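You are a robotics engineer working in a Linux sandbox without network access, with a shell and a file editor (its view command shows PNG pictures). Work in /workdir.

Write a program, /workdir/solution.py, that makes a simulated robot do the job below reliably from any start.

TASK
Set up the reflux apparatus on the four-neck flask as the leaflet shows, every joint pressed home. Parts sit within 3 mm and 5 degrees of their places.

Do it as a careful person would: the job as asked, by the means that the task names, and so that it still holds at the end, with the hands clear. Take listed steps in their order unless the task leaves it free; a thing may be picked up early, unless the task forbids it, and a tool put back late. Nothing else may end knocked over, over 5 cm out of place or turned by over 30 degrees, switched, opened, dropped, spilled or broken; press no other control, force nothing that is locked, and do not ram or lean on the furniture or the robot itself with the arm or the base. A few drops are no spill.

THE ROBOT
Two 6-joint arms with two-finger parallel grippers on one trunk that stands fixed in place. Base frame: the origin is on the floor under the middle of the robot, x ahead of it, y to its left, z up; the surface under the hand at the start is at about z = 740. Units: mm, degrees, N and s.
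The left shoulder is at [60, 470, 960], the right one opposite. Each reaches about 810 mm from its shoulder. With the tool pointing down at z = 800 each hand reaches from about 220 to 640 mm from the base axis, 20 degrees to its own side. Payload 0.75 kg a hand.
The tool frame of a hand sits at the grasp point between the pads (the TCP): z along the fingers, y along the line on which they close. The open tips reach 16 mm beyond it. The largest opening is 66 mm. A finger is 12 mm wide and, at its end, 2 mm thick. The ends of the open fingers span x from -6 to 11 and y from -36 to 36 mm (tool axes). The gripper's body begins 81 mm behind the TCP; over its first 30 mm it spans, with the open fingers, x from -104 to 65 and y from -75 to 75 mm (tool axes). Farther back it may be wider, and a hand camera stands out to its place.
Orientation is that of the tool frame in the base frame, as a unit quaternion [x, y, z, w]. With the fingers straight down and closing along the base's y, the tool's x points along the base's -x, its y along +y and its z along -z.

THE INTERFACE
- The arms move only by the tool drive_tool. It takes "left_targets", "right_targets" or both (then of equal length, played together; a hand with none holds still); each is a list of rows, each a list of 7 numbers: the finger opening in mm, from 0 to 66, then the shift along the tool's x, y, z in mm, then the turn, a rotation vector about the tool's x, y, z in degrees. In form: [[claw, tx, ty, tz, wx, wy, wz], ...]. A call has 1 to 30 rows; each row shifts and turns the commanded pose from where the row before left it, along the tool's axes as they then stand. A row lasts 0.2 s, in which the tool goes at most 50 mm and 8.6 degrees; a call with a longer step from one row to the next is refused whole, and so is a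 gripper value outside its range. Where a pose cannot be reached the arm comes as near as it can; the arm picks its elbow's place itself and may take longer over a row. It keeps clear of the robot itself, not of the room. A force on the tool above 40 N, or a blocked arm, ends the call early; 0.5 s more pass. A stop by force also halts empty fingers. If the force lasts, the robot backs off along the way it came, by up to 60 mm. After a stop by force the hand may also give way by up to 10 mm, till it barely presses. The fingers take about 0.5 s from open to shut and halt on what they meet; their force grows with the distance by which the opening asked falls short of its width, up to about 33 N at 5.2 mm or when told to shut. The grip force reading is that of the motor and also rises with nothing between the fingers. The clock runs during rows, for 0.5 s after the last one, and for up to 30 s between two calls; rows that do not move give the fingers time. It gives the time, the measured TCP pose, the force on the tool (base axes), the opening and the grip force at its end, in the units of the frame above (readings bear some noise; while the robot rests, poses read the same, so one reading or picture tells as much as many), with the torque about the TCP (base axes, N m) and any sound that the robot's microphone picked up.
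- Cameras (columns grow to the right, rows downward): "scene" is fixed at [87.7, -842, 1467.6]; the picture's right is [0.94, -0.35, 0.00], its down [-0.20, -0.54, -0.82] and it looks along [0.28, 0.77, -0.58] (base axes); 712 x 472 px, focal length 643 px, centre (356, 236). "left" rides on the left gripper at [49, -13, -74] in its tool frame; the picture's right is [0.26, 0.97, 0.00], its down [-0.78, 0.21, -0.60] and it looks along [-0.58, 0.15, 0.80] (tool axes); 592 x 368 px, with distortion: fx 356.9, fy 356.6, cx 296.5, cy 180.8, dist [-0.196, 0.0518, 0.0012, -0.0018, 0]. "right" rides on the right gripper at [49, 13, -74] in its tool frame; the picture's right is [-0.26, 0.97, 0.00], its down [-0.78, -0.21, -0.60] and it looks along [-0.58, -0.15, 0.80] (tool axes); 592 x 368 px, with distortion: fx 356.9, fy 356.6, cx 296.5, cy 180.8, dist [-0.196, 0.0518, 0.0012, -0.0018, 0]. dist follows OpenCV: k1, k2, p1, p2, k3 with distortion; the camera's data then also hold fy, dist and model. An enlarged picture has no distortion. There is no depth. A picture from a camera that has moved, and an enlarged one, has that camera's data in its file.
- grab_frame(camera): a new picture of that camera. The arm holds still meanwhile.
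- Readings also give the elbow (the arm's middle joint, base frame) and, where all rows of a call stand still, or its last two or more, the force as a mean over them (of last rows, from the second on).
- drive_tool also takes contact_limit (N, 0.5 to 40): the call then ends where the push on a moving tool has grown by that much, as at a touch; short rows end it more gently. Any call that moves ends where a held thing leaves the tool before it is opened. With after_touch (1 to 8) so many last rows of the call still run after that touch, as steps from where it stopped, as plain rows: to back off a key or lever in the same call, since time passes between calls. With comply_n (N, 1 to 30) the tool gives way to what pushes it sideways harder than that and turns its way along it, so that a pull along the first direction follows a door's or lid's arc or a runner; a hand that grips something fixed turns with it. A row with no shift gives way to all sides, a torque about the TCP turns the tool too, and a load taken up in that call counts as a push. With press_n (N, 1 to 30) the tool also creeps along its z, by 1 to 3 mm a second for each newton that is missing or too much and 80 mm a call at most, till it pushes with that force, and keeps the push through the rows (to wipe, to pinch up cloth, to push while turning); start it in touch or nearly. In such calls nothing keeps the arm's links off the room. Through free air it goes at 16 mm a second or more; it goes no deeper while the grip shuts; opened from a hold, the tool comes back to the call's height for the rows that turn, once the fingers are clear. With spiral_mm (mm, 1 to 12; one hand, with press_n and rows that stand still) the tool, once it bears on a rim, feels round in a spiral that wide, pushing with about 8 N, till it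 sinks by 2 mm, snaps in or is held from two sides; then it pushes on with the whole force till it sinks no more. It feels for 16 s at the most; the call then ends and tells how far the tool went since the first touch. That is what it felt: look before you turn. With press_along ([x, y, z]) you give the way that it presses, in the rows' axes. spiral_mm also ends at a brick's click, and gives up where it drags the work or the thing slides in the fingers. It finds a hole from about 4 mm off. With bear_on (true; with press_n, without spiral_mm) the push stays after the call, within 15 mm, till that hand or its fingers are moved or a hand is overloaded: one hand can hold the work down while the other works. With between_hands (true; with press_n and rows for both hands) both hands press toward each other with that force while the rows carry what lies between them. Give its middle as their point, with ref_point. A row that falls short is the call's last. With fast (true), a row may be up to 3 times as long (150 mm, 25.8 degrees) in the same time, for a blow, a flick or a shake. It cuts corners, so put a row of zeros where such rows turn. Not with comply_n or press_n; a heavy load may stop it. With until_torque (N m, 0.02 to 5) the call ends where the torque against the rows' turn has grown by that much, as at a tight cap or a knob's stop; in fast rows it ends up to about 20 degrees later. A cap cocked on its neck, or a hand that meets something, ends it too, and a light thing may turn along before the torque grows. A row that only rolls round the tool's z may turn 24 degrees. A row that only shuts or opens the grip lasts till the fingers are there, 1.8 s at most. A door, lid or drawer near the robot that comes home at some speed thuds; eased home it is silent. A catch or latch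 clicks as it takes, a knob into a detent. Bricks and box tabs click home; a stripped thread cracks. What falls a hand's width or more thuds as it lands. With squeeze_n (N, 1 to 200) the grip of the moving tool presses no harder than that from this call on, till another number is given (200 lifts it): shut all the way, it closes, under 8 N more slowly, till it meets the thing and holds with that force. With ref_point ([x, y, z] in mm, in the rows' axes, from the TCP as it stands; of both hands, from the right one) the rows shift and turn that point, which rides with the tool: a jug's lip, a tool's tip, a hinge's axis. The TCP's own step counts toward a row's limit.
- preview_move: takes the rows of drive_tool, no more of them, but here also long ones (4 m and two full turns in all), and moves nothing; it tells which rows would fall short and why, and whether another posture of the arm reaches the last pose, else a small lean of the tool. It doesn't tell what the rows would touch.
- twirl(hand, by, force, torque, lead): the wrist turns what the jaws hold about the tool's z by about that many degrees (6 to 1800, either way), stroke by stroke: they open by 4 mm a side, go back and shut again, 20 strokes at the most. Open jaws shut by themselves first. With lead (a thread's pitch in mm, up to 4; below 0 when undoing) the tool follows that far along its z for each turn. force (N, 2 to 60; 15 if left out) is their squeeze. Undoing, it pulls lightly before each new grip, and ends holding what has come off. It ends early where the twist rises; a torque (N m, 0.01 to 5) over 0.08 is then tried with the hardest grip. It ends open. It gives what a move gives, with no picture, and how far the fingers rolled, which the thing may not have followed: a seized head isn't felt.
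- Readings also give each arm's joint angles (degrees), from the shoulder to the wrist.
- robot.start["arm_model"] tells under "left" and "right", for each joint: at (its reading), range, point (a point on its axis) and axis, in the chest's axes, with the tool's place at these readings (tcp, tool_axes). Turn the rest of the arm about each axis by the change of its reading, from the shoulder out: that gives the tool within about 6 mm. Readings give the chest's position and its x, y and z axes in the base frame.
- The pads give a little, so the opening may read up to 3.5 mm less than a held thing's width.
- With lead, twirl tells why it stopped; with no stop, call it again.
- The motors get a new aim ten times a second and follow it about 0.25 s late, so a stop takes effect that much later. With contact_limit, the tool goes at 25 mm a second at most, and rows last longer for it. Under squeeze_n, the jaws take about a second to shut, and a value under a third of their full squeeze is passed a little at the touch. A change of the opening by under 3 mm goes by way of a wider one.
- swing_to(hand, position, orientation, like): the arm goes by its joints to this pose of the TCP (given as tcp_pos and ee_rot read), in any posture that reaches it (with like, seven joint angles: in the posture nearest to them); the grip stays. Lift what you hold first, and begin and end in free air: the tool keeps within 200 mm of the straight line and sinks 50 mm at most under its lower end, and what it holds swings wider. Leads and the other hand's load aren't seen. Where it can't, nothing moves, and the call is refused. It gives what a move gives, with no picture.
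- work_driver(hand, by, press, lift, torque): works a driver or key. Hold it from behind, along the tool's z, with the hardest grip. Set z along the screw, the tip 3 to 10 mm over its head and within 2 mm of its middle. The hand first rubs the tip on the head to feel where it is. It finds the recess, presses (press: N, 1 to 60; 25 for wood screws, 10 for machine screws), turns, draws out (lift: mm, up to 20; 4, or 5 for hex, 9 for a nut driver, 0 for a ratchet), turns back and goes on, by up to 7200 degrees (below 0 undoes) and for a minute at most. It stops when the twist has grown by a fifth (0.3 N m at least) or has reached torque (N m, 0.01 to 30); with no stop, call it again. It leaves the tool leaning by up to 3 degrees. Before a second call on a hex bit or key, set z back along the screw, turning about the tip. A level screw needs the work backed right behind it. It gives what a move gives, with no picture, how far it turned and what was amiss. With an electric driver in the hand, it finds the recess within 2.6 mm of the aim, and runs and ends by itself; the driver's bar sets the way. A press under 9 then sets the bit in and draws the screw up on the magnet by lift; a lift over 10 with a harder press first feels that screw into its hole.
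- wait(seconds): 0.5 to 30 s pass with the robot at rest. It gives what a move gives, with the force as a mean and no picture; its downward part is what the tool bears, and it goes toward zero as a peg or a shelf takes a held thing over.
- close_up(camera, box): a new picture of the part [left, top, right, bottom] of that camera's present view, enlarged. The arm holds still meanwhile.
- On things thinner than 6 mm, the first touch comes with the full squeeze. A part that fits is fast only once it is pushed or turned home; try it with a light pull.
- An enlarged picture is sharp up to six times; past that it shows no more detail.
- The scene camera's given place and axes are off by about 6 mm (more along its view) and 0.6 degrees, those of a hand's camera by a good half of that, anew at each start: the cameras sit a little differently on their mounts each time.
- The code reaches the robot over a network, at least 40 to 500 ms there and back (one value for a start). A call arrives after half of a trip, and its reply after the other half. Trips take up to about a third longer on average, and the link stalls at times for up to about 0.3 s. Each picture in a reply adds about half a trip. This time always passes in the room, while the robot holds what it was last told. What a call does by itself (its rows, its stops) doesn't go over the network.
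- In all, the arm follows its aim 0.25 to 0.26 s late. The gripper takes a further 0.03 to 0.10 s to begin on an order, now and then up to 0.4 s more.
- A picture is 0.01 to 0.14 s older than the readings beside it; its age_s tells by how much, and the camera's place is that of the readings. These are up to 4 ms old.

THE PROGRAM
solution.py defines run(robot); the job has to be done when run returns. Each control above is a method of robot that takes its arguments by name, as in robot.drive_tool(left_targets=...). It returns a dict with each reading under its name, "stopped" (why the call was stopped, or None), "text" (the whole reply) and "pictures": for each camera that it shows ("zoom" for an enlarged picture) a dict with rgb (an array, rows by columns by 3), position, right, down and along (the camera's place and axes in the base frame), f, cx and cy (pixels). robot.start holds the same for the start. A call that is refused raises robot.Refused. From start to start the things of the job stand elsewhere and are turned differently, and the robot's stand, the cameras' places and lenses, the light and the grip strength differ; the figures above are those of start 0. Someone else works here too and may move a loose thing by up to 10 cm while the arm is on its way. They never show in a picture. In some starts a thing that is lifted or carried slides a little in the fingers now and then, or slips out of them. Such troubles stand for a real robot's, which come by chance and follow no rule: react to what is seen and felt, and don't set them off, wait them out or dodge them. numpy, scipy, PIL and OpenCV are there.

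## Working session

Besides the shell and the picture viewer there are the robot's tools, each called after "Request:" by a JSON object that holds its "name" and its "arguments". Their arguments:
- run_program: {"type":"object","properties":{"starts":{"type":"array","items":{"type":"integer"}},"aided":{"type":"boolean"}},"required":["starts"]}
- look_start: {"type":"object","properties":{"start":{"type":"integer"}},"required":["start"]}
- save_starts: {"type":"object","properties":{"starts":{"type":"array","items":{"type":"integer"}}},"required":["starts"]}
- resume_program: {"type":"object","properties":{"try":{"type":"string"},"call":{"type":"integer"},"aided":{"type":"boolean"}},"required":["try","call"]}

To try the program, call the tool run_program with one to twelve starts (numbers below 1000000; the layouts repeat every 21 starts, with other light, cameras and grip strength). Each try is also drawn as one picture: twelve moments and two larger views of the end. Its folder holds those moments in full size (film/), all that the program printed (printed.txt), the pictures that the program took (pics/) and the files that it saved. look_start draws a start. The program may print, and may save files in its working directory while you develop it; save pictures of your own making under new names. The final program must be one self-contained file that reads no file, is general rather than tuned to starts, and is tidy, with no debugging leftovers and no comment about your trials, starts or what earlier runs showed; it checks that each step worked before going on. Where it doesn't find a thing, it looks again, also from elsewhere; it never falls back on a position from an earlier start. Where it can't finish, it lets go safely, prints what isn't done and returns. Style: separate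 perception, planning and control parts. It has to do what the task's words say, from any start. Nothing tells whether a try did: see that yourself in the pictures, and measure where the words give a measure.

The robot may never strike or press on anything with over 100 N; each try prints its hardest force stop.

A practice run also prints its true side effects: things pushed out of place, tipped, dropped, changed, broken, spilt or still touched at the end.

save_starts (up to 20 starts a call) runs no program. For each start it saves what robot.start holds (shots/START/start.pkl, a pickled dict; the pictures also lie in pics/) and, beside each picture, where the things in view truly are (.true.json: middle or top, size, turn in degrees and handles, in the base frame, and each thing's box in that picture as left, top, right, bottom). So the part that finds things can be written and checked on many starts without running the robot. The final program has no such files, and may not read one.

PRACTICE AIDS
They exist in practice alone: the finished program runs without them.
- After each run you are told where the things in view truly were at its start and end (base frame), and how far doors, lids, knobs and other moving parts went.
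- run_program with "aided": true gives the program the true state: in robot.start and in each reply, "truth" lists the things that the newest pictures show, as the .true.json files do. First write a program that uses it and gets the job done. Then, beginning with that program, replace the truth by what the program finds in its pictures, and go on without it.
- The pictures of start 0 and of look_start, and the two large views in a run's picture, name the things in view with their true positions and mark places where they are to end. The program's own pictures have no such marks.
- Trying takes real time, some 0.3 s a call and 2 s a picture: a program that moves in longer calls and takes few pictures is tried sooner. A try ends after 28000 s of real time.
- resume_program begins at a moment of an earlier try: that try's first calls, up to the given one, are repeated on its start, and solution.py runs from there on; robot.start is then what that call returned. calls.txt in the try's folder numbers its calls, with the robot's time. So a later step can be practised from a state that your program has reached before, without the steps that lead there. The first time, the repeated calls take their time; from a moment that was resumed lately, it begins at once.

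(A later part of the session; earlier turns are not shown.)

```bash
cd /workdir && cat src/37_search.py src/38_watch.py src/40_space.py src/45_grasps.py
```

```text
class Search:
    """Finds things anew from the marks in some views."""

    def __init__(self, world, views):
        self.world, self.views = world, views
        self.eyes = [world.eye(view.picture.camera, view.postures) for view in views]

    def _sights(self, label):
        """The eyes, directions and scores of all sights of a label."""
        rows = [np.zeros((0, 7))]
        for view, eye in zip(self.views, self.eyes):
            directions, scores = view.marks.sights(label, eye)
            rows.append(np.c_[np.tile(eye[:3, 3], (len(scores), 1)), directions, scores])
        rows = np.concatenate(rows)
        rows = rows[np.argsort(-rows[:, 6])[:80]]
        return rows[:, :3], rows[:, 3:6], rows[:, 6]

    @staticmethod
    def _distinct(points, scores, apart, most):
        kept = []
        for i in np.argsort(-scores):
            x, y, z = points[i]
            if 150 < x < 800 and abs(y) < 900 and TABLE - 25 < z < 1400 and len(kept) < most:
                kept += [i] * all(norm(points[i] - points[j]) > apart for j in kept)
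        return points[kept]

    def at_height(self, label, height, most=8):
        """Where sights of a label come down to a height."""
        eyes, directions, scores = self._sights(label)
        ways = (height - eyes[:, 2]) / np.minimum(directions[:, 2], -1e-3)
        return self._distinct(eyes + ways[:, None] * directions, scores * (ways > 0), 6, most)

    def crossings(self, label, slack, apart=6, most=5):
        """Where sights of a label from different eyes meet."""
        eyes, directions, scores = self._sights(label)
        a, b = np.triu_indices(len(eyes), 1)
        normals, between = np.cross(directions[a], directions[b]), eyes[b] - eyes[a]
        sines = np.maximum(norm(normals), 1e-6)
        ways = (np.cross(between, directions[b]) * normals).sum(1) / sines ** 2
        misses = (between * normals).sum(1) / sines
        points = eyes[a] + ways[:, None] * directions[a] + unit(normals) * misses[:, None] / 2
        good = (sines > 0.12) & (ways > 50) & (np.abs(misses) < 2 * slack + 2)
        points = points[good]
        passes = norm(np.cross(points[:, None] - eyes, directions)) / (slack + 1)
        return self._distinct(points, (scores / (1 + passes ** 2)).sum(1) + sines[good], apart, most)

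    def _standing_frames(self, shape):
        places = [self.at_height(label, TABLE + point[2]) for label, point in zip(shape.mark_labels, shape.mark_points)]
        for (here, a), (there, b) in itertools.combinations(zip(places, shape.mark_points), 2):
            length = norm((b - a)[:2])
            for first, second in itertools.product(here, there):
                if length > 45 and abs(norm((second - first)[:2]) - length) < 6 + 0.1 * length:
                    turn = about(2, heading(second - first) - heading(b - a))
                    yield pose(turn, (first + second - turn @ (a + b)) / 2)

    def _free_frames(self, shape, slack):
        central = [(self.crossings(label, slack), point[2]) for label, point in
                   zip(shape.mark_labels, shape.mark_points) if not point[:2].any()]
        rolls = np.arange(0, 360, 15) if shape.name in FACINGS else [0]
        for (here, a), (there, b) in itertools.combinations(central, 2):
            for first, second in itertools.product(here, there):
                if abs(norm(second - first) - abs(b - a)) < 3 + 2 * slack:
                    frame = frame_along((first + second) / 2, (second - first) * np.sign(b - a))
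                    yield from lifted(frame, -(a + b) / 2) @ pose(about(2, rolls))

    def locate(self, name, slack, guesses=()):
        """The frame that fits a thing's marks best, or None."""
        shape = SHAPES[name]
        found = self._free_frames(shape, slack) if name in PARTS else self._standing_frames(shape)
        frames = np.reshape([*guesses, *found], (-1, 4, 4))
        if name != 'stand':
            aside = np.abs(frames[:, 1, 3] - self.world.frame('stand')[1, 3])
            frames = frames[(aside < 300) & (frames[:, 0, 0] > 0.9) if name == 'leaflet' else aside < 520]
        if not len(frames):
            return None
        support = np.array([np.concatenate([view.marks.of(shape).merits(shape, inverse(eye) @ some, slack).max(2, initial=0).sum(1)
                                            for some in np.array_split(frames, len(frames) // 100 + 1)])
                            for view, eye in zip(self.views, self.eyes)])
        best = support.sum(0).argmax()
        return frames[best] if support[:, best].sum() > (2.2 if name in PARTS else 1.5) else None

    def hints(self, name):
        """Places at which single sights suggest a thing."""
        places = [self.at_height(label, TABLE + 0.7 * point[2] + 5, 2)
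                  for label, point in zip(SHAPES[name].mark_labels, SHAPES[name].mark_points)]
        places = np.concatenate(places)
        return self._distinct(places, (norm(places[:, None] - places) < 80).sum(1), 100, 3)

    def clutter(self, postures):
        """Solids for the things nearby that are not of the job."""
        known, solids = self.world.solids(postures), Solids()
        tray = [(place, 88, 15) for place in self.at_height(LABELS.index('tray'), TABLE + 14)]
        others = [(place, 42, max(place[2] - TABLE, 15)) for place in self.crossings(LABELS.index('clutter'), 5, 25, 14)]
        for place, radius, height in tray + others:
            if height < 100 and known.distance(place, far=80) > 55:
                solids += Solids(upright(*place[:2], TABLE + height, 0), (radius, -1, height, 0, 0))
        return solids
class Watch:
    """Takes pictures, and keeps the world's estimate in step with them."""

    SCALE = 2.3                                 # pixels for each mm that an enlarged picture should have
    CREEP = (0.03, 0.03, 0.03, 0.06, 0.06, 0.06)    # degrees by which the joints' errors differ between postures
    FOUND = {True: (4, 4, 4, 4, 4, 12), False: (6, 6, 0.5, 0.1, 0.1, 3)}    # spread of a part, or of furniture

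    def __init__(self, body):
        start = body.robot.start
        self.body, self.world, self.finder = body, World(start), MarkFinder()
        self.lenses = {camera: Picture(camera, data) for camera, data in start['pictures'].items()}

    @property
    def postures(self):
        return {hand: arm.q for hand, arm in self.body.arms.items()}

    def _view(self, picture):
        openings = {hand: arm.width for hand, arm in self.body.arms.items()}
        return View(picture, self.finder.find(picture), self.postures, openings)

    def first_views(self):
        return [self._view(picture) for picture in self.lenses.values()]

    def _box(self, camera, points, margin):
        """The part of a camera's view that holds the points and is worth enlarging, or None."""
        lens, seen = self.lenses[camera], carry(inverse(self.world.eye(camera, self.postures)), points)
        pixels, scale = np.clip(lens.pixels(seen), 0, lens.size), lens.focal[0] / max(seen[:, 2].mean(), 1)
        zoom = min(*lens.size / (np.ptp(pixels, axis=0) + 2 * margin * scale), self.SCALE / scale, 6)
        half = lens.size / zoom / 2
        middle = np.clip((pixels.min(0) + pixels.max(0)) / 2, half, lens.size - half)
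        return [float(edge) for edge in (*middle - half, *middle + half)] if zoom > 1.25 else None

    def take(self, camera, points=None, margin=30.0):
        """A view from a camera, enlarged about the points if any are given."""
        box = None if points is None else self._box(camera, points, margin)
        if box:
            return self._view(Picture(camera, self.body.call('close_up', camera=camera, box=box)['pictures']['zoom']))
        return self._view(Picture(camera, self.body.call('grab_frame', camera=camera)['pictures'][camera]))

    def marks_of(self, *names):
        return np.concatenate([carry(self.world.frame(name, self.postures), SHAPES[name].mark_points) for name in names])

    def overview(self):
        """Enlarged views of the whole work place from the scene camera."""
        middle = self.world.frame('stand')[1, 3] if 'stand' in self.world.anchors else -50
        bands = [np.transpose(combinations((260, 600), middle + np.array(span), (TABLE, TABLE + 150)))
                 for span in ((-330, -100), (-130, 100), (80, 380))]
        return [self.take('scene', corners, 0) for corners in bands]

    def absorb(self, views, sought=None):
        for hand in HANDS:
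            self.world.loosen((hand, 'joints'), self.CREEP)
        self.world.absorb(views, sought=sought)

    def evidence(self, name, views):
        return sum((self.world.evidence(name, view) for view in views), Evidence())

    def settles(self, name, views):
        """Whether the views leave no doubt about where a thing is."""
        if name not in self.world.anchors:
            return False
        each = [self.world.evidence(name, view) for view in views]
        total, telling = sum(each, Evidence()), sum(some.shown >= 2 and some.fidelity > 0.6 for some in each)
        return name in FURNITURE or (telling >= 2 and total.shown > 0.45 * total.due and self.world.vagueness(name) < 1.5)

    def _place(self, name, views, slack, guesses=()):
        frame = Search(self.world, views).locate(name, slack, guesses)
        if frame is not None:
            self.world.put(name, frame, np.array(self.FOUND[name in PARTS]) * (slack / 4) ** 0.7)
        return frame is not None

    def recognise(self, name, views):
        """Places a thing afresh by the views, or else forgets it."""
        guesses = [self.world.frame(name)] if name in self.world.anchors else []
        self.world.forget(name)
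        if self._place(name, views, 3.0, guesses):
            self.world.fit(name, views)
            if not self.evidence(name, views).confirms:
                self.world.forget(name)

    def take_stock(self, views):
        """Starts the estimate afresh from views of the whole work place, whose cameras are still in doubt."""
        world = self.world
        world.restart()
        for names, slack, edges in ((['stand'], 16.0, False), (SHAPES, 8.0, False), (SHAPES, 4.0, True)):
            world.widen()
            for name in names:
                if name not in world.anchors:
                    self._place(name, views, slack)
            if 'stand' not in world.anchors:
                return
            world.absorb(views, edges)
            for name in [name for name in world.anchors if name != 'stand' and not self.evidence(name, views).confirms]:
                world.forget(name)
        world.clutter = Search(world, views).clutter(self.postures)
# --------------------------------------------------------------------------
# Planning: paths, grasps, viewpoints and places
# --------------------------------------------------------------------------
class Space:
    """How far one arm, with its opening and its load, stays from everything else."""

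    FAR = 40.0
    LEAST_ROOM = 6.0
    SINGULAR = 12.0
    NEAREST_LOAD = 235.0

    def __init__(self, kinematics, hand, obstacles, opening, load=None):
        self.kinematics, self.obstacles = kinematics, obstacles
        balls = hand_balls(hand, opening)
        self.bulky = balls[balls[:, 2] < -70][:-3]
        self.load = np.zeros((0, 4)) if load is None else load
        self.centres = np.r_[balls[:, :3], self.load[:, :3]]
        self.radii = np.r_[balls[:, 3] + balls[:, 4], self.load[:, 3]]

    def _free(self, centres, radii):
        return self.obstacles.distance(centres, radii, self.FAR).min(-1)

    def hand_clearance(self, tool):
        return self._free(carry(tool, self.centres), self.radii)

    def arm_clearance(self, q):
        """Of the links from the room, and of the hand from its own arm; negative past a joint's end."""
        room = self.kinematics.room(q)
        tool, links, radius = link_balls(self.kinematics, np.nan_to_num(q))
        own = np.r_[self.bulky[:, :4], self.load]
        apart = norm(carry(tool, own[:, :3])[..., None, :] - links[..., None, 1:, :]) - own[:, 3:] - radius
        behind = carry(tool, self.centres[[0, -1]])[..., 0].min(-1) - 40
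        free = np.minimum.reduce([self._free(links, radius + 12), 5 * apart.min((-1, -2)), behind])
        return np.where(room > self.LEAST_ROOM, free, -50.0)

    def clearance(self, q):
        return np.minimum(self.arm_clearance(q), self.hand_clearance(self.kinematics.forward(np.nan_to_num(q))))

    def steady(self, q):
        """Whether postures keep away from a stretched wrist, where small moves need large turns."""
        return np.abs(np.nan_to_num(q[..., 4])) > self.SINGULAR + 4


class Router:
    """Grows two trees of postures toward each other, then cuts the path short."""

    REACH = np.array([7.0, 7.0, 6.0, 3.0, 3.5, 1.5])    # mm of travel for each degree
    CROSSING = np.array([0.7, 0.7, 0.7, 2.5, 0, 0])     # how slow other joints must be where the wrist passes straight
    WIDE = 28.0

    def __init__(self, space, start, goal):
        self.space, self.ends = space, np.array([start, goal])
        self.slack = np.maximum(space.clearance(self.ends), -15) - 1
        self.places = self._landmarks(self.ends)
        self.least_bend = min(space.SINGULAR, np.abs(self.ends[:, 4]).min() - 1)

    def _landmarks(self, q):
        return carry(self.space.kinematics.forward(q), [(0, 0, 0), (-90, 0, -110), (0, 70, -80)])

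    def _length(self, step):
        return norm(step * self.REACH)

    def _clear_share(self, a, b):
        """The share of the way from a to b that keeps its distance, which grows away from the ends."""
        count = int(self._length(b - a) / 14) + 1
        q = a + (b - a) * np.arange(1, count + 1)[:, None] / count
        away = norm(self._landmarks(q)[:, None] - self.places).max(-1)
        fine = self.space.clearance(q) >= np.minimum((self.slack + 0.2 * away).min(1), self.WIDE)
        bent = np.abs(q[:, 4]) > self.least_bend
        if (np.abs(b - a) * self.CROSSING).max() > abs(b[4] - a[4]):
            fine &= bent
        if len(self.space.load):
            loads = carry(self.space.kinematics.forward(np.r_[self.ends, q]), self.space.load[:, :3].mean(0))
            fine &= loads[2:, 0] > min(self.space.NEAREST_LOAD + 40, loads[:2, 0].min() - 10)
        halts = np.nonzero((np.logical_and.accumulate(fine) & bent)[:count if fine.all() else max(0, fine.argmin() - 1)])[0]
        return (halts.max(initial=-1) + 1) / count

    def _sample(self, rng):
        share = rng.random()
        spread = rng.choice([0.25, 0.6, 1.2]) * np.array([25, 25, 25, 40, 40, 50])
        return self.ends[0] + share * (self.ends[1] - self.ends[0]) + spread * rng.normal(size=6) - [0, 8, 4, 0, 0, 0]

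    def _grow(self, tree, target):
        nearest = min(tree, key=lambda path: self._length(path[-1] - target))
        share = self._clear_share(nearest[-1], target)
        if share > 0:
            tree.append(nearest + [nearest[-1] + share * (target - nearest[-1])])
        return share

    def search(self, rng, tries):
        if self._clear_share(*self.ends) == 1:
            return list(self.ends)
        trees = [[[self.ends[0]]], [[self.ends[1]]]]
        for turn in range(tries):
            first, second = trees[turn % 2], trees[1 - turn % 2]
            if self._grow(first, self._sample(rng)) > 0 and self._grow(second, first[-1][-1]) == 1:
                return self._shorten(trees[0][-1] + trees[1][-1][-2::-1], rng)
        return None

    def _shorten(self, path, rng):
        for _ in range(30):
            if len(path) < 3:
                break
            i, j = sorted(rng.choice(len(path) - 1, 2, replace=False))
            a, b = (path[k] + share * (path[k + 1] - path[k]) for k, share in zip((i, j), rng.random(2)))
            if abs(a[4]) > self.least_bend and self._clear_share(a, b) == 1:
                path = path[:i + 1] + [a, b] + path[j + 1:]
        k = 1
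        while k < len(path) - 1:
            if self._clear_share(path[k - 1], path[k + 1]) == 1:
                del path[k]
            else:
                k += 1
        return path
NO_WAY = -1000.0
BACK = 45.0         # mm that a hand comes straight in, and goes straight out
HOVER = 18.0        # mm between a part's tip and its socket before it goes in


@dataclass
class Grasps:
    """Ways to hold a part. Those of one kind differ only by a turn about the part's axis."""
    holds: np.ndarray       # the tool's pose in the part's frame
    widths: np.ndarray
    merits: np.ndarray
    kinds: np.ndarray

    def __getitem__(self, index):
        return Grasps(self.holds[index], self.widths[index], self.merits[index], self.kinds[index])

    @classmethod
    def repeated(cls, hold, width, count):
        return cls(np.tile(hold, (count, 1, 1)), np.full(count, width), np.zeros(count), np.zeros(count, int))


@cache
def grasps_of(name, fine=False):
    """All grasps across a part's axis: by height, by slant to the axis, by depth in the fingers and by turn."""
    shape, rows = PARTS[name], []
    slants = np.arange(10, 171, 10) if fine else np.array([20, 40, 55, 70, 90, 115, 140])
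    for low, high, radius in shape.grips:
        heights = np.arange(high, low + 3, -2.5) if high - low < 20 else np.arange(high - 6, low + 3, -12)
        height, slant, depth = combinations(heights, np.r_[0, slants, -slants, 180], (7, 11.5))
        cosine, sine = np.cos(np.radians(slant)), np.abs(np.sin(np.radians(slant)))
        down, up = (np.minimum((16 + way * np.sign(cosine) * depth) / (np.abs(cosine) + 1e-6), 6 / (sine + 1e-6))
                    for way in (-1, 1))
        contact = np.minimum(height + up, high) - np.maximum(height - down, low)
        merit = np.minimum(contact, 14) / 9 - np.abs(height - shape.middle) / 150 - 0.7 * (depth > 10)
        merit += 0.3 * ((slant > -100) & (slant < 30))
        rows.append(np.c_[height, slant, depth, np.full(len(height), 2 * radius), merit][contact > 6.5])
    rows = np.concatenate(rows)
    kinds, turns = combinations(np.arange(len(rows)), np.arange(0, 360, 7.5 if fine else 15))
    height, slant, depth, widths, merits = rows[kinds].T
    holds = lifted(upright(0, 0, height, turns) @ pose(about(1, 180 - slant)), -depth)
    grasps = Grasps(holds, widths, merits, kinds)
    return grasps[hand_gaps('right', holds[:, None], widths + 4, shape.solids, 2).min((1, 2)) > -0.3]


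@dataclass
class Reach:
    """How an arm takes a part from a place, or brings it there."""
    hand: str
    frame: np.ndarray       # of the part in that place
    hold: np.ndarray
    width: float
    opening: float
    posture: np.ndarray
    lift: np.ndarray        # the straight move that frees the part from the place
    merit: float
    host: str = 'stand'     # the thing that the place belongs to
    direct: bool = False    # whether the same hold brings the part home


@dataclass
class Options:
    """Grasps of a part in places, rated for one hand."""
    hand: str
    frames: np.ndarray
    grasps: Grasps
    lift: np.ndarray
    merits: np.ndarray
    postures: np.ndarray
    openings: np.ndarray

    @property
    def possible(self):
        return self.merits > NO_WAY / 2

    def reach(self, i, more=0.0):
        return Reach(self.hand, self.frames[i], self.grasps.holds[i], self.grasps.widths[i], self.openings[i],
                     self.postures[i], self.lift, self.merits[i] + more)

    def best(self, more=0.0):
        total = self.merits + more
        if total.max(initial=NO_WAY) < NO_WAY / 2:
            return None
        return self.reach(total.argmax(), (total - self.merits)[total.argmax()])


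class Assessor:
    """Rates grasps for one hand: coming in open, and going out shut along a lift."""

    SPARES = (26, 13)       # mm by which the fingers open wider than what they hold

    def __init__(self, kinematics, hand, q, obstacles, slack=0.0):
        self.kinematics, self.hand, self.q, self.obstacles, self.slack = kinematics, hand, q, obstacles, slack
        self.tips = hand_balls(hand, 0)[:, 2] > -10

    def _roughly_free(self, tools):
        bulk = np.array([(0, 62, -83, 24), (0, -62, -83, 24), (-98, 0, -111, 36), (-5, 0, -172, 42), (48, 0, -82, 15)])
        return self.obstacles.distance(carry(tools, bulk[:, :3]), bulk[:, 3], 1).min(1) + self.slack > 0

    def _comfort(self, ways, openings):
        gaps = hand_gaps(self.hand, ways, openings, self.obstacles, 13).min(1)
        near, far = gaps[:, self.tips].min(1) + self.slack / 3, gaps[:, ~self.tips].min(1) + self.slack
        return np.where(np.minimum(near, far) > 0.3, 2 * np.sqrt(np.clip(near / 4.5, 0, 1)) + np.clip(far / 12, 0, 1), NO_WAY)

    def _arm_merits(self, ways):
        """For the better of both wrist postures along ways of the tool: its merit, and its start."""
        kinematics = self.kinematics
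        paths = kinematics.nearest(ways[:, None], kinematics.postures(ways[:, 0])[:, :, None])
        bent = np.nan_to_num(paths[..., 4] * np.sign(paths[..., :1, 4])) - Space.SINGULAR - 4
        ease = np.minimum(kinematics.room(paths) - Space.LEAST_ROOM, bent).min(-1)
        links, space = np.full(ease.shape, -1.0), Space(kinematics, self.hand, self.obstacles, Arm.WIDEST)
        links[ease > 0] = space.arm_clearance(paths[ease > 0][:, [0, 3, 6]]).min(-1)
        travel = norm(np.nan_to_num(paths[:, :, 0]) - self.q) / 400
        merits = np.where(links > 0, np.minimum(links / 20, 1) + np.minimum(ease / 15, 1) - travel, NO_WAY)
        return merits.max(1), paths[np.arange(len(ways)), merits.argmax(1), 0]

    def options(self, name, frames, grasps, lift):
        frames, count = np.broadcast_to(frames, grasps.holds.shape), len(grasps.holds)
        options = Options(self.hand, frames, grasps, lift, np.full(count, NO_WAY), np.zeros((count, 6)), np.zeros(count))
        tools = frames @ grasps.holds
        chosen = np.nonzero(self.kinematics.room(self.kinematics.postures(tools)).max(1) > Space.LEAST_ROOM)[0]
        chosen = chosen[self._roughly_free(tools[chosen])]
        ways = np.stack([tools[chosen], *(lifted(tools[chosen], -share * BACK) for share in (0.3, 0.65, 1)),
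                         *(shifted(tools[chosen], share * lift) for share in (0.3, 0.65, 1))], 1)
        merits, options.postures[chosen] = self._arm_merits(ways)
        good = merits > NO_WAY / 2
        merits[good] += self._comfort(ways[good][:, [0, 4, 5, 6]], grasps.widths[chosen[good]])
        for spare in self.SPARES:
            good = (merits > NO_WAY / 2) & (options.merits[chosen] < merits + 3 + spare / 40)
            some, opening = chosen[good], grasps.widths[chosen[good]] + spare
            merit = merits[good] + self._comfort(ways[good, :4], opening) + spare / 40
            own = hand_gaps(self.hand, inverse(frames[some])[:, None] @ ways[good, :3], opening, PARTS[name].solids, 2)
            better = (merit > np.maximum(options.merits[some], NO_WAY / 2)) & (own.min((1, 2)) + self.slack > 1.5)
            options.merits[some[better]], options.openings[some[better]] = merit[better], opening[better]
        return options


def shared_gaps(hand, hold, width, grasps):
    """The gaps that the other hand, taking these grasps, keeps from this one as it holds and leaves."""
    least = Assessor.SPARES[1]
    balls = [(lifted(hold, -back), hand_balls(hand, width + spare)) for back, spare in ((0, 0), (0, least), (BACK / 3, least))]
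    giver = sum((Solids.balls(b[:, :3], b[:, 3] + b[:, 4]).at(frame) for frame, b in balls), Solids())
    gaps = hand_gaps(other(hand), grasps.holds[:, None], grasps.widths, giver, 10).min((1, 2))
    ways = np.stack([lifted(grasps.holds[gaps > 2], -back) for back in (0, BACK / 3, BACK)], 1)
    coming = hand_gaps(other(hand), ways, grasps.widths[gaps > 2] + least, giver, 10).min((1, 2))
    gaps[gaps > 2] = np.minimum(gaps[gaps > 2], coming)
    return gaps
```

```bash
cd /workdir && cat src/47_planner.py
```

```text
class Surroundings:
    """What stands in the arms' way, for the world as it is known."""

    FIELD = (0.8, 0.48)     # tangents of the half angles that a hand's camera sees

    def __init__(self, world, arms):
        self.world, self.arms = world, arms
        self.rng = np.random.default_rng(0)
        self.lacking = set()        # things that have not been found, and so may stand anywhere
        self.parked = {hand: self._parking(hand) for hand in HANDS}

    def _parking(self, hand):
        """A folded posture, out of the other arm's way, in which an arm hides least from the scene camera."""
        inward = 1 if hand == 'right' else -1
        postures = [np.array([inward * swing, -35.0, 125, 0, 70, 0]) for swing in (-10, 82, -45, -82)]
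        places = np.transpose(combinations((280, 400, 520), np.arange(-400, 351, 50), TABLE + np.array([20, 140, 300])))
        weights, eye = np.exp(-((places[:, 1] + 50) / 300) ** 2), self.world.eye('scene', self.postures)[:3, 3]
        hidden = [np.average(~in_sight(places, eye, arm_solids(self.world.kinematics(hand), hand, q, Arm.WIDEST)), weights=weights)
                  for q in postures]
        return postures[np.argmin(hidden + 0.008 * np.arange(len(postures)))]

    @property
    def postures(self):
        return {hand: arm.q for hand, arm in self.arms.items()}

    def room(self, without=()):
        """All that stands in the way, but for the arms and what they hold."""
        held = [name for name, holder in self.world.holders.items() if holder]
        solids = self.world.solids(self.postures, [*without, *held]) + PLATFORM + TABLETOP
        x, y = self.world.frame('leaflet')[:2, 3] if 'leaflet' in self.world.anchors else (620, 0)
        for beside in (-700, 700) + (-280, 0, 280) * ('leaflet' not in self.world.anchors):
            solids += SHAPES['leaflet'].solids.at(upright(x, y + beside, TABLE, 0))
        return solids + Solids(pose(place=(x + 197, 0, 1000)), (100, 1500, 1000, 0, 0))

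    def load(self, hand):
        """Balls, in the tool's frame, that cover what a hand holds."""
        loads = [np.c_[carry(self.world.local(name), SHAPES[name].balls[:, :3]), SHAPES[name].balls[:, 3]]
                 for name, holder in self.world.holders.items() if holder == hand]
        return np.concatenate([np.zeros((0, 4)), *loads])

    def arm(self, hand, loaded=True):
        """An arm, with its load or without, as it stands in the other's way."""
        kinematics, arm, load = self.world.kinematics(hand), self.arms[hand], self.load(hand)
        solids = arm_solids(kinematics, hand, arm.q, arm.width, margin=float(loaded))
        return solids + Solids.balls(carry(kinematics.forward(arm.q), load[:, :3]), load[:, 3]) if loaded else solids

    def space(self, hand, also=Solids()):
        obstacles = self.room() + self.arm(other(hand)) + also
        return Space(self.world.kinematics(hand), hand, obstacles, self.arms[hand].width, self.load(hand))

    def _unseen(self):
        """The layer above the table in which lacking things may stand."""
        heights = [SHAPES[name].length + 20 if name in PARTS else 250 for name in self.lacking]
        return Solids(pose(place=(500, 0, TABLE)), (300, 1500, max(heights), 0, 0)) if heights else Solids()

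    def route(self, hand, posture, also=Solids(), tries=(150, 300, 300, 600)):
        """Corner postures of a clear way for an arm, or None."""
        space, start = self.space(hand, also + self._unseen()), self.arms[hand].q
        if space.clearance(np.array([start, posture])).min() < -10:
            space = self.space(hand, also)
        router = Router(space, start, posture)
        return next(filter(None, (router.search(self.rng, count) for count in tries)), None)

    def stand_off(self, reach, distances):
        """The distances and postures at which a hand stops on its straight way in: far off if it can, and near."""
        kinematics, backs = self.world.kinematics(reach.hand), np.arange(BACK, max(distances) + 1, 5)
        path = [reach.posture]
        for back in backs:
            path.append(kinematics.nearest(lifted(reach.frame @ reach.hold, -back), path[-1]))
        obstacles = self.room() + self.arm(other(reach.hand))
        space = Space(kinematics, reach.hand, obstacles, reach.opening)
        clearances = space.clearance(np.array(path[1:]))
        free = np.logical_and.accumulate((clearances > min(clearances[0] - 2, 8)) & space.steady(np.array(path[1:])))
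        far = [(backs[i], path[i + 1]) for i in np.nonzero(free & np.isin(backs, distances))[0][-1:]]
        return far + [(BACK, path[1])]

    def sweep(self, reach):
        """An arm as it will stand when it has put a part down, and when it has drawn back."""
        kinematics = self.world.kinematics(reach.hand)
        path = kinematics.nearest(lifted(reach.frame @ reach.hold, [0, -BACK]), reach.posture)
        return sum((arm_solids(kinematics, reach.hand, q, reach.opening) for q in path), Solids())

    def viewpoints(self, hand, points, about_things=(), doubt=np.eye(3), also=Solids(), nearest=230.0):
        """Postures, the best first, from which a hand's camera sees the points and lessens a doubt most."""
        count, kinematics, arm, middle = 1500, self.world.kinematics(hand), self.arms[hand], points.mean(0)
        bearing, dip, roll, aside, over, away = self.rng.uniform(
            (-180, 0, -180, -0.15, -0.25, nearest), (180, 80, 180, 0.15, -0.05, nearest + 250), (count, 6)).T
        turns = about(2, bearing) @ about(1, 90 + dip) @ about(2, np.where(np.arange(count) % 3, roll / 4 - 90, roll))
        eyes = pose(turns, middle - away[:, None] * np.einsum('nij,nj->ni', turns, unit(np.c_[aside, over, np.ones(count)])))
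        q = kinematics.postures(eyes @ inverse(self.world.mount(hand))).reshape(-1, 6)
        space = self.space(hand, also + self._unseen())
        q = q[(kinematics.room(q) > 10) & space.steady(q)]
        q = q[space.clearance(q) > 25]
        eyes = kinematics.forward(q) @ self.world.mount(hand)
        places, seen = eyes[:, :3, 3], carry(inverse(eyes), points).reshape(-1, 3)
        shown = (np.abs(seen[:, :2]) < seen[:, 2:] * self.FIELD).all(1)
        shown &= in_sight(seen, np.zeros(3), finger_solids(hand, Arm.WIDEST).at(inverse(self.world.mount(hand))))
        screens = self.world.solids(self.postures, about_things) + self.arm(other(hand), loaded=False)
        shown &= in_sight(np.tile(points, (len(q), 1)), np.repeat(places, len(points), 0), screens, clear=3)
        along = unit(middle - places)
        gain = 8 * (np.eye(3) - along[:, :, None] * along[:, None]) / np.trace(doubt)
        left = np.trace(np.linalg.solve(np.eye(3) + doubt @ gain, doubt), axis1=1, axis2=2) / np.trace(doubt)
        merits = 3 * shown.reshape(-1, len(points)).mean(1) - 3 * left - norm(middle - places) / 400 - norm(q - arm.q) / 300
        return [(merits[i], hand, q[i]) for i in np.argsort(-merits)[:4]]


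class Planner(Surroundings):
    """Chooses the part to move next, and the hand, the grasp and the place for it."""

    def _supposing(self, seated=(), gone=(), placed=None):
        """A planner for the world with some parts home, taken away or placed elsewhere."""
        planner = copy.copy(self)
        planner.world = copy.deepcopy(self.world)
        for name in seated:
            planner.world.put(name, planner.seat(name), np.ones(6))
        for name in gone:
            planner.world.forget(name)
        for name, frame in (placed or {}).items():
            planner.world.put(name, frame, np.ones(6))
        return planner

    def _some(self, merits, count):
        """The indices of a varied choice among the good ones."""
        order = np.argsort(-merits - self.rng.uniform(0, 1.5, len(merits)))[:count]
        return order[merits[order] > NO_WAY / 2]

    def _assessor(self, hand, name, slack=0.0):
        beside = arm_solids(self.world.kinematics(other(hand)), other(hand), self.parked[other(hand)], Arm.WIDEST)
        return Assessor(self.world.kinematics(hand), hand, self.arms[hand].q, self.room([name]) + beside, slack)

    def _in_hand(self, name):
        hand = self.world.holders[name]
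        return hand, inverse(self.world.local(name)), self.arms[hand].width + 1

    def _balls(self, name, frames):
        return carry(frames, SHAPES[name].balls[:, :3]), SHAPES[name].balls[:, 3]

    def seat(self, name):
        """The frame that a part has when it is home."""
        host, socket = SEATS[name]
        mouth = self.world.frame(host) @ SHAPES[host].sockets[socket]
        return lifted(mouth, -PARTS[name].depth) @ pose(about(2, FACINGS.get(name, 0)))

    def snapped_frame(self, name):
        """The seat, turned about its axis as the part stands in it."""
        seat = self.seat(name)
        return seat @ pose(about(2, heading((inverse(seat) @ self.world.frame(name))[:3, 0])))

    def off_seat(self, name):
        """By how many mm and degrees a part lies off its seat."""
        frame, seat = self.world.frame(name), self.seat(name)
        return norm(carry(frame - seat, PARTS[name].depth * UP)), angle_between(frame[:3, 2], seat[:3, 2])

    def in_socket(self, name):
        distance, angle = self.off_seat(name)
        return distance < 12 and angle < 12

    def _loose(self, but=None):
        return [name for name in PARTS if name in self.world.anchors and not self.world.holders[name] and name != but]

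    def _burdened(self, name):
        """Whether another part rests on this one."""
        centres, radii = self._balls(name, self.world.frame(name))
        for second in self._loose(name):
            others, sizes = self._balls(second, self.world.frame(second))
            between = others[:, None] - centres
            gaps = norm(between) - radii - sizes[:, None]
            if gaps.min() < 2 and unit(between.reshape(-1, 3)[gaps.argmin()])[2] > 0.5:
                return True
        return False

    def way_out(self, name):
        """The straight move that frees a part from where it rests, or None."""
        frame = self.world.frame(name)
        if self._burdened(name):
            return None
        sleeves = [self.world.frame(host) @ mouth for host in self.world.anchors
                   for mouth in SHAPES[host].sockets.values() if host != name and not self.world.holders[host]]
        for x, y, z in (carry(inverse(frame), mouth[:3, 3]) for mouth in sleeves):
            if np.hypot(x, y) < 8 and 0 < z < PARTS[name].depth + 5:
                return frame[:3, 2] * (z + HOVER)
        bearing, lean = combinations(np.arange(0, 360, 30), (0, 25, 50))
        lifts = 35 * (about(2, bearing) @ about(1, lean))[..., 2]
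        frames = shifted(frame, lifts[:, None] * np.array([0.15, 0.3, 0.65, 1])[:, None])
        gaps = self.world.solids(self.postures, [name]).distance(*self._balls(name, frames), far=8).min(-1)
        return lifts[(gaps.sum(1) - lean / 8).argmax()]

    def _picks(self, name, fine):
        """Both hands' options for picking a part up, if there is any."""
        lift = self.way_out(name)
        picks = [self._assessor(hand, name).options(name, self.world.frame(name), grasps_of(name, fine), lift)
                 for hand in HANDS if lift is not None]
        return [options for options in picks if options.possible.any()]

    def _can_pick(self, name):
        return bool(self._picks(name, False) or self._picks(name, True))

    def in_the_way(self, todo):
        """The part that has to be set aside first, so that each can be picked up in its turn; or None."""
        for i, name in enumerate(todo):
            if self._supposing(seated=todo[:i])._can_pick(name):
                continue
            if self._can_pick(name):
                return name
            centres, radii = self._balls(name, self.world.frame(name))
            near = sorted((second for second in todo if second != name), key=lambda second: SHAPES[second].solids.at(
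                self.world.frame(second)).distance(centres, radii, 300).min())
            for gone in (near[:1], near[1:2], near[:2], near[:3]):
                if gone and self._supposing(gone=gone)._can_pick(name):
                    return next(filter(self._can_pick, gone), None)
        return None

    def _at_seat(self, hand, name, frames, grasps, slack=0.0):
        lift = self.seat(name)[:3, 2] * (PARTS[name].depth + HOVER)
        return self._assessor(hand, name, slack).options(name, frames, grasps, lift)

    def _seating_merits(self, hand, name, faced, grasps, wanted):
        """For each wanted grasp, how well it would bring the part home."""
        merits = np.full(len(wanted), NO_WAY)
        tried = wanted if faced else np.isin(grasps.kinds, grasps.kinds[wanted])
        merits[tried] = self._at_seat(hand, name, self.seat(name), grasps[tried]).merits + grasps.merits[tried]
        best_of_kind = np.full(len(wanted), NO_WAY)
        np.maximum.at(best_of_kind, grasps.kinds, merits)
        return merits if faced else best_of_kind[grasps.kinds]

    def seating(self, name, faced):
        """How the hand that holds a part brings it home, or None."""
        hand, hold, width = self._in_hand(name)
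        frames = self.seat(name) @ pose(about(2, np.arange(0, 1 if faced else 360, 5)))
        reach = self._at_seat(hand, name, frames, Grasps.repeated(hold, width, len(frames)), slack=2.0).best()
        return reach and replace(reach, host=SEATS[name][0], direct=True)

    def _for_passing(self, name, faced, picks):
        """For each of a hand's picks, how well the other hand could take over and bring the part home."""
        grasps = grasps_of(name)
        seats = self._seating_merits(other(picks.hand), name, faced, grasps, np.ones(len(grasps.kinds), bool))
        onward, takers = np.zeros(len(picks.merits)), self._some(seats, 150)
        for i in self._some(picks.merits + picks.grasps.merits, 25):
            gaps = shared_gaps(picks.hand, picks.grasps.holds[i], picks.grasps.widths[i], grasps[takers])
            onward[i] = np.max((seats[takers] + gaps / 3)[gaps > 2], initial=0)
        return onward + picks.grasps.merits

    def picking(self, name, faced, homeward=True, shun=()):
        """How to pick a part up, best so that the same grasp brings it home, or else aside; or None."""
        picks = []
        for fine in (False, True):
            picks, found = self._picks(name, fine) or picks, []
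            for options in picks:
                for failed in shun:
                    alike = angle_between((options.frames @ options.grasps.holds)[:, :3, 2], (failed.frame @ failed.hold)[:3, 2])
                    options.merits -= 1.5 * (alike < 25) * (failed.hand == options.hand)
                found.append(options.best(self._seating_merits(options.hand, name, faced, options.grasps, options.possible)
                                          if homeward else self._for_resting(name, options)))
            if any(found):
                return replace(max(filter(None, found), key=lambda reach: reach.merit), direct=homeward)
        found = [options.best(self._for_passing(name, faced, options)) for options in picks]
        return max(found, key=lambda reach: reach.merit, default=None)

    def still_fits(self, name, reach):
        """Whether a held part can go to its place as it now sits in the fingers."""
        hand, hold, width = self._in_hand(name)
        step = gap(reach.frame @ reach.hold, reach.frame @ hold)
        if norm(step[:3]) > 15 or norm(step[3:]) > 12:
            return False
        options = self._assessor(hand, name, slack=3.0).options(name, reach.frame, Grasps.repeated(hold, width, 1), reach.lift)
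        return options.possible[0] or (norm(step[:3]) < 2.5 and norm(step[3:]) < 2.5)

    def handover(self, name, faced):
        """The giver's and the taker's reach for passing a part to the other hand in the air, or None."""
        giver, hold, width = self._in_hand(name)
        taker, grasps, room = other(giver), grasps_of(name), self.room([name])
        seats = self._seating_merits(taker, name, faced, grasps, np.ones(len(grasps.kinds), bool))
        onward = np.where(seats > NO_WAY / 2, seats, grasps.merits - 4)
        some = self._some(onward, 2500)
        gaps = shared_gaps(giver, hold, width, grasps[some])
        onward = np.where(gaps > 3, onward[some] + gaps / 3, NO_WAY)
        middles = self.rng.uniform((270, -260, 860), (430, 260, 1120), (5000, 3))
        frames = lifted(pose(Rotation.random(len(middles), self.rng).as_matrix(), middles), -hold[2, 3])
        frames = frames[room.distance(*self._balls(name, frames)).min(1) > 35]
        giving, taking = (Assessor(self.world.kinematics(hand), hand, self.arms[hand].q, room, slack)
                          for hand, slack in ((giver, 2.0), (taker, 0.0)))
        gifts = giving.options(name, frames, Grasps.repeated(hold, width, len(frames)), 0 * UP)
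        a, b = combinations(self._some(gifts.merits, 150), self._some(onward, 40))
        takes = taking.options(name, frames[a], grasps[some[b]], 0 * UP)
        for i in self._some(gifts.merits[a] + takes.merits + onward[b], 60):
            gift, take = (replace(reach, opening=reach.width + Assessor.SPARES[1])
                          for reach in (gifts.reach(a[i]), takes.reach(i)))
            if self._links_clear(gift, take) and self._links_clear(take, gift):
                return gift, replace(take, direct=seats[some[b[i]]] > NO_WAY / 2)
        return None

    def _links_clear(self, moving, resting):
        """Whether the links of an arm that comes or goes straight keep clear of the other arm."""
        kinematics = self.world.kinematics(moving.hand)
        path = kinematics.nearest(lifted(moving.frame @ moving.hold, [0, -BACK]), moving.posture)
        standing = arm_solids(self.world.kinematics(resting.hand), resting.hand, resting.posture, resting.opening)
        return Space(kinematics, moving.hand, standing, moving.opening).arm_clearance(path).min() > 10

    def _table_places(self, name):
        """Free places for a part, standing or lying on the table, and their merits."""
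        shape, around = PARTS[name], self.world.solids(self.postures, [name])
        x, y, yaw, roll, fall = self.rng.uniform((-150, -310, 0, 0, 0), (130, 320, 360, 360, 9), (6000, 5)).T
        tilt = self.rng.choice([90, 0] if name != 'thermometer' else [90], len(x))
        frames = lifted(upright(x, y, 0, yaw) @ pose(about(1, tilt) @ about(2, roll)), -shape.middle)
        steady = np.where(tilt, 1 - fall / 4, 2 if shape.length < 100 else -1)
        for rolls in ([0], np.arange(0, 360, 45)):
            frames = (frames[:400 if len(rolls) > 1 else None, None] @ pose(about(2, rolls))).reshape(-1, 4, 4)
            tilt, fall, steady = (np.repeat(some, len(rolls))[:len(frames)] for some in (tilt, fall, steady))
            centres, radii = self._balls(name, frames)
            frames[:, 2, 3] = np.where(tilt, frames[:, 2, 3] - (centres[..., 2] - radii).min(1) + fall, 0)
            free = around.distance(*self._balls(name, self.world.frame('stand') @ frames)).min(1)
            good = (free > 20) & (centres[..., 0].min(1) > -165) & (np.abs(centres[..., 1]).max(1) < 330)
            frames, tilt, fall, steady, free = (some[good] for some in (frames, tilt, fall, steady, free))
        return self.world.frame('stand') @ frames, free / 50 + steady

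    def _rests(self, name, origin):
        """Free places for a part, best away from where it came from: their hosts, frames and merits."""
        frames, merits = self._table_places(name)
        hosts = ['stand'] * len(frames)
        for host, place in CUPS.get(PARTS[name].foot, ()):
            if host in self.world.anchors:
                turned = self.world.frame(host) @ upright(*place, np.arange(0, 360, 10))
                free = self.world.solids(self.postures, [name, host]).distance(*self._balls(name, turned)).min(1)
                hosts, frames = hosts + [host] * len(turned), np.r_[frames, turned]
                merits = np.r_[merits, np.where(free > 15, free / 50 + 4, NO_WAY)]
        middles = carry(frames, PARTS[name].middle * UP)[:, :2]
        merits -= 20 * (norm(middles - carry(origin, PARTS[name].middle * UP)[:2]) < 60)
        for second in ['stand', *self._loose(name)]:
            apart = norm(middles - carry(self.world.frame(second), SHAPES[second].middle * UP)[:2])
            merits -= np.maximum((190 if second == 'stand' else 130) - apart, 0) / 20
        return hosts, frames, merits - np.abs(middles[:, 1] - self.seat(name)[1, 3]) / 200

    def _at_rests(self, hand, name, frames, hold, width):
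        lift = UP * (min(PARTS[name].depth, 70) + HOVER)
        return self._assessor(hand, name, slack=1.0).options(name, frames, Grasps.repeated(hold, width, len(frames)), lift)

    def _for_resting(self, name, picks):
        """For each of a hand's picks, how well it could set the part down elsewhere."""
        _, frames, merits = self._rests(name, self.world.frame(name))
        onward = np.full(len(picks.merits), -30.0)
        for i in self._some(picks.merits + picks.grasps.merits, 16):
            options = self._at_rests(picks.hand, name, frames, picks.grasps.holds[i], picks.grasps.widths[i])
            onward[i] = np.sort(np.r_[[-25.0] * 4, np.maximum(options.merits + merits, -25)])[-4:].mean()
        return onward + picks.grasps.merits

    def resting(self, name, todo, faced, origin):
        """How the hand that holds a part sets it down, best where it can be taken straight home from; or None."""
        hand, hold, width = self._in_hand(name)
        hosts, frames, merits = self._rests(name, origin)
        options, middles = self._at_rests(hand, name, frames, hold, width), carry(frames, PARTS[name].middle * UP)[:, :2]
        merits, first = merits + options.merits, None
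        for _ in range(6):
            if merits.max(initial=NO_WAY) < NO_WAY / 2:
                break
            i = merits.argmax()
            reach = replace(options.reach(i), host=hosts[i], merit=merits[i])
            later = self._supposing(seated=todo[:todo.index(name)], placed={name: frames[i]}).picking(name, faced)
            if later and later.direct:
                return replace(reach, direct=True)
            first = first or reach
            merits[norm(middles - middles[i]) < 70] = NO_WAY
        return first
```

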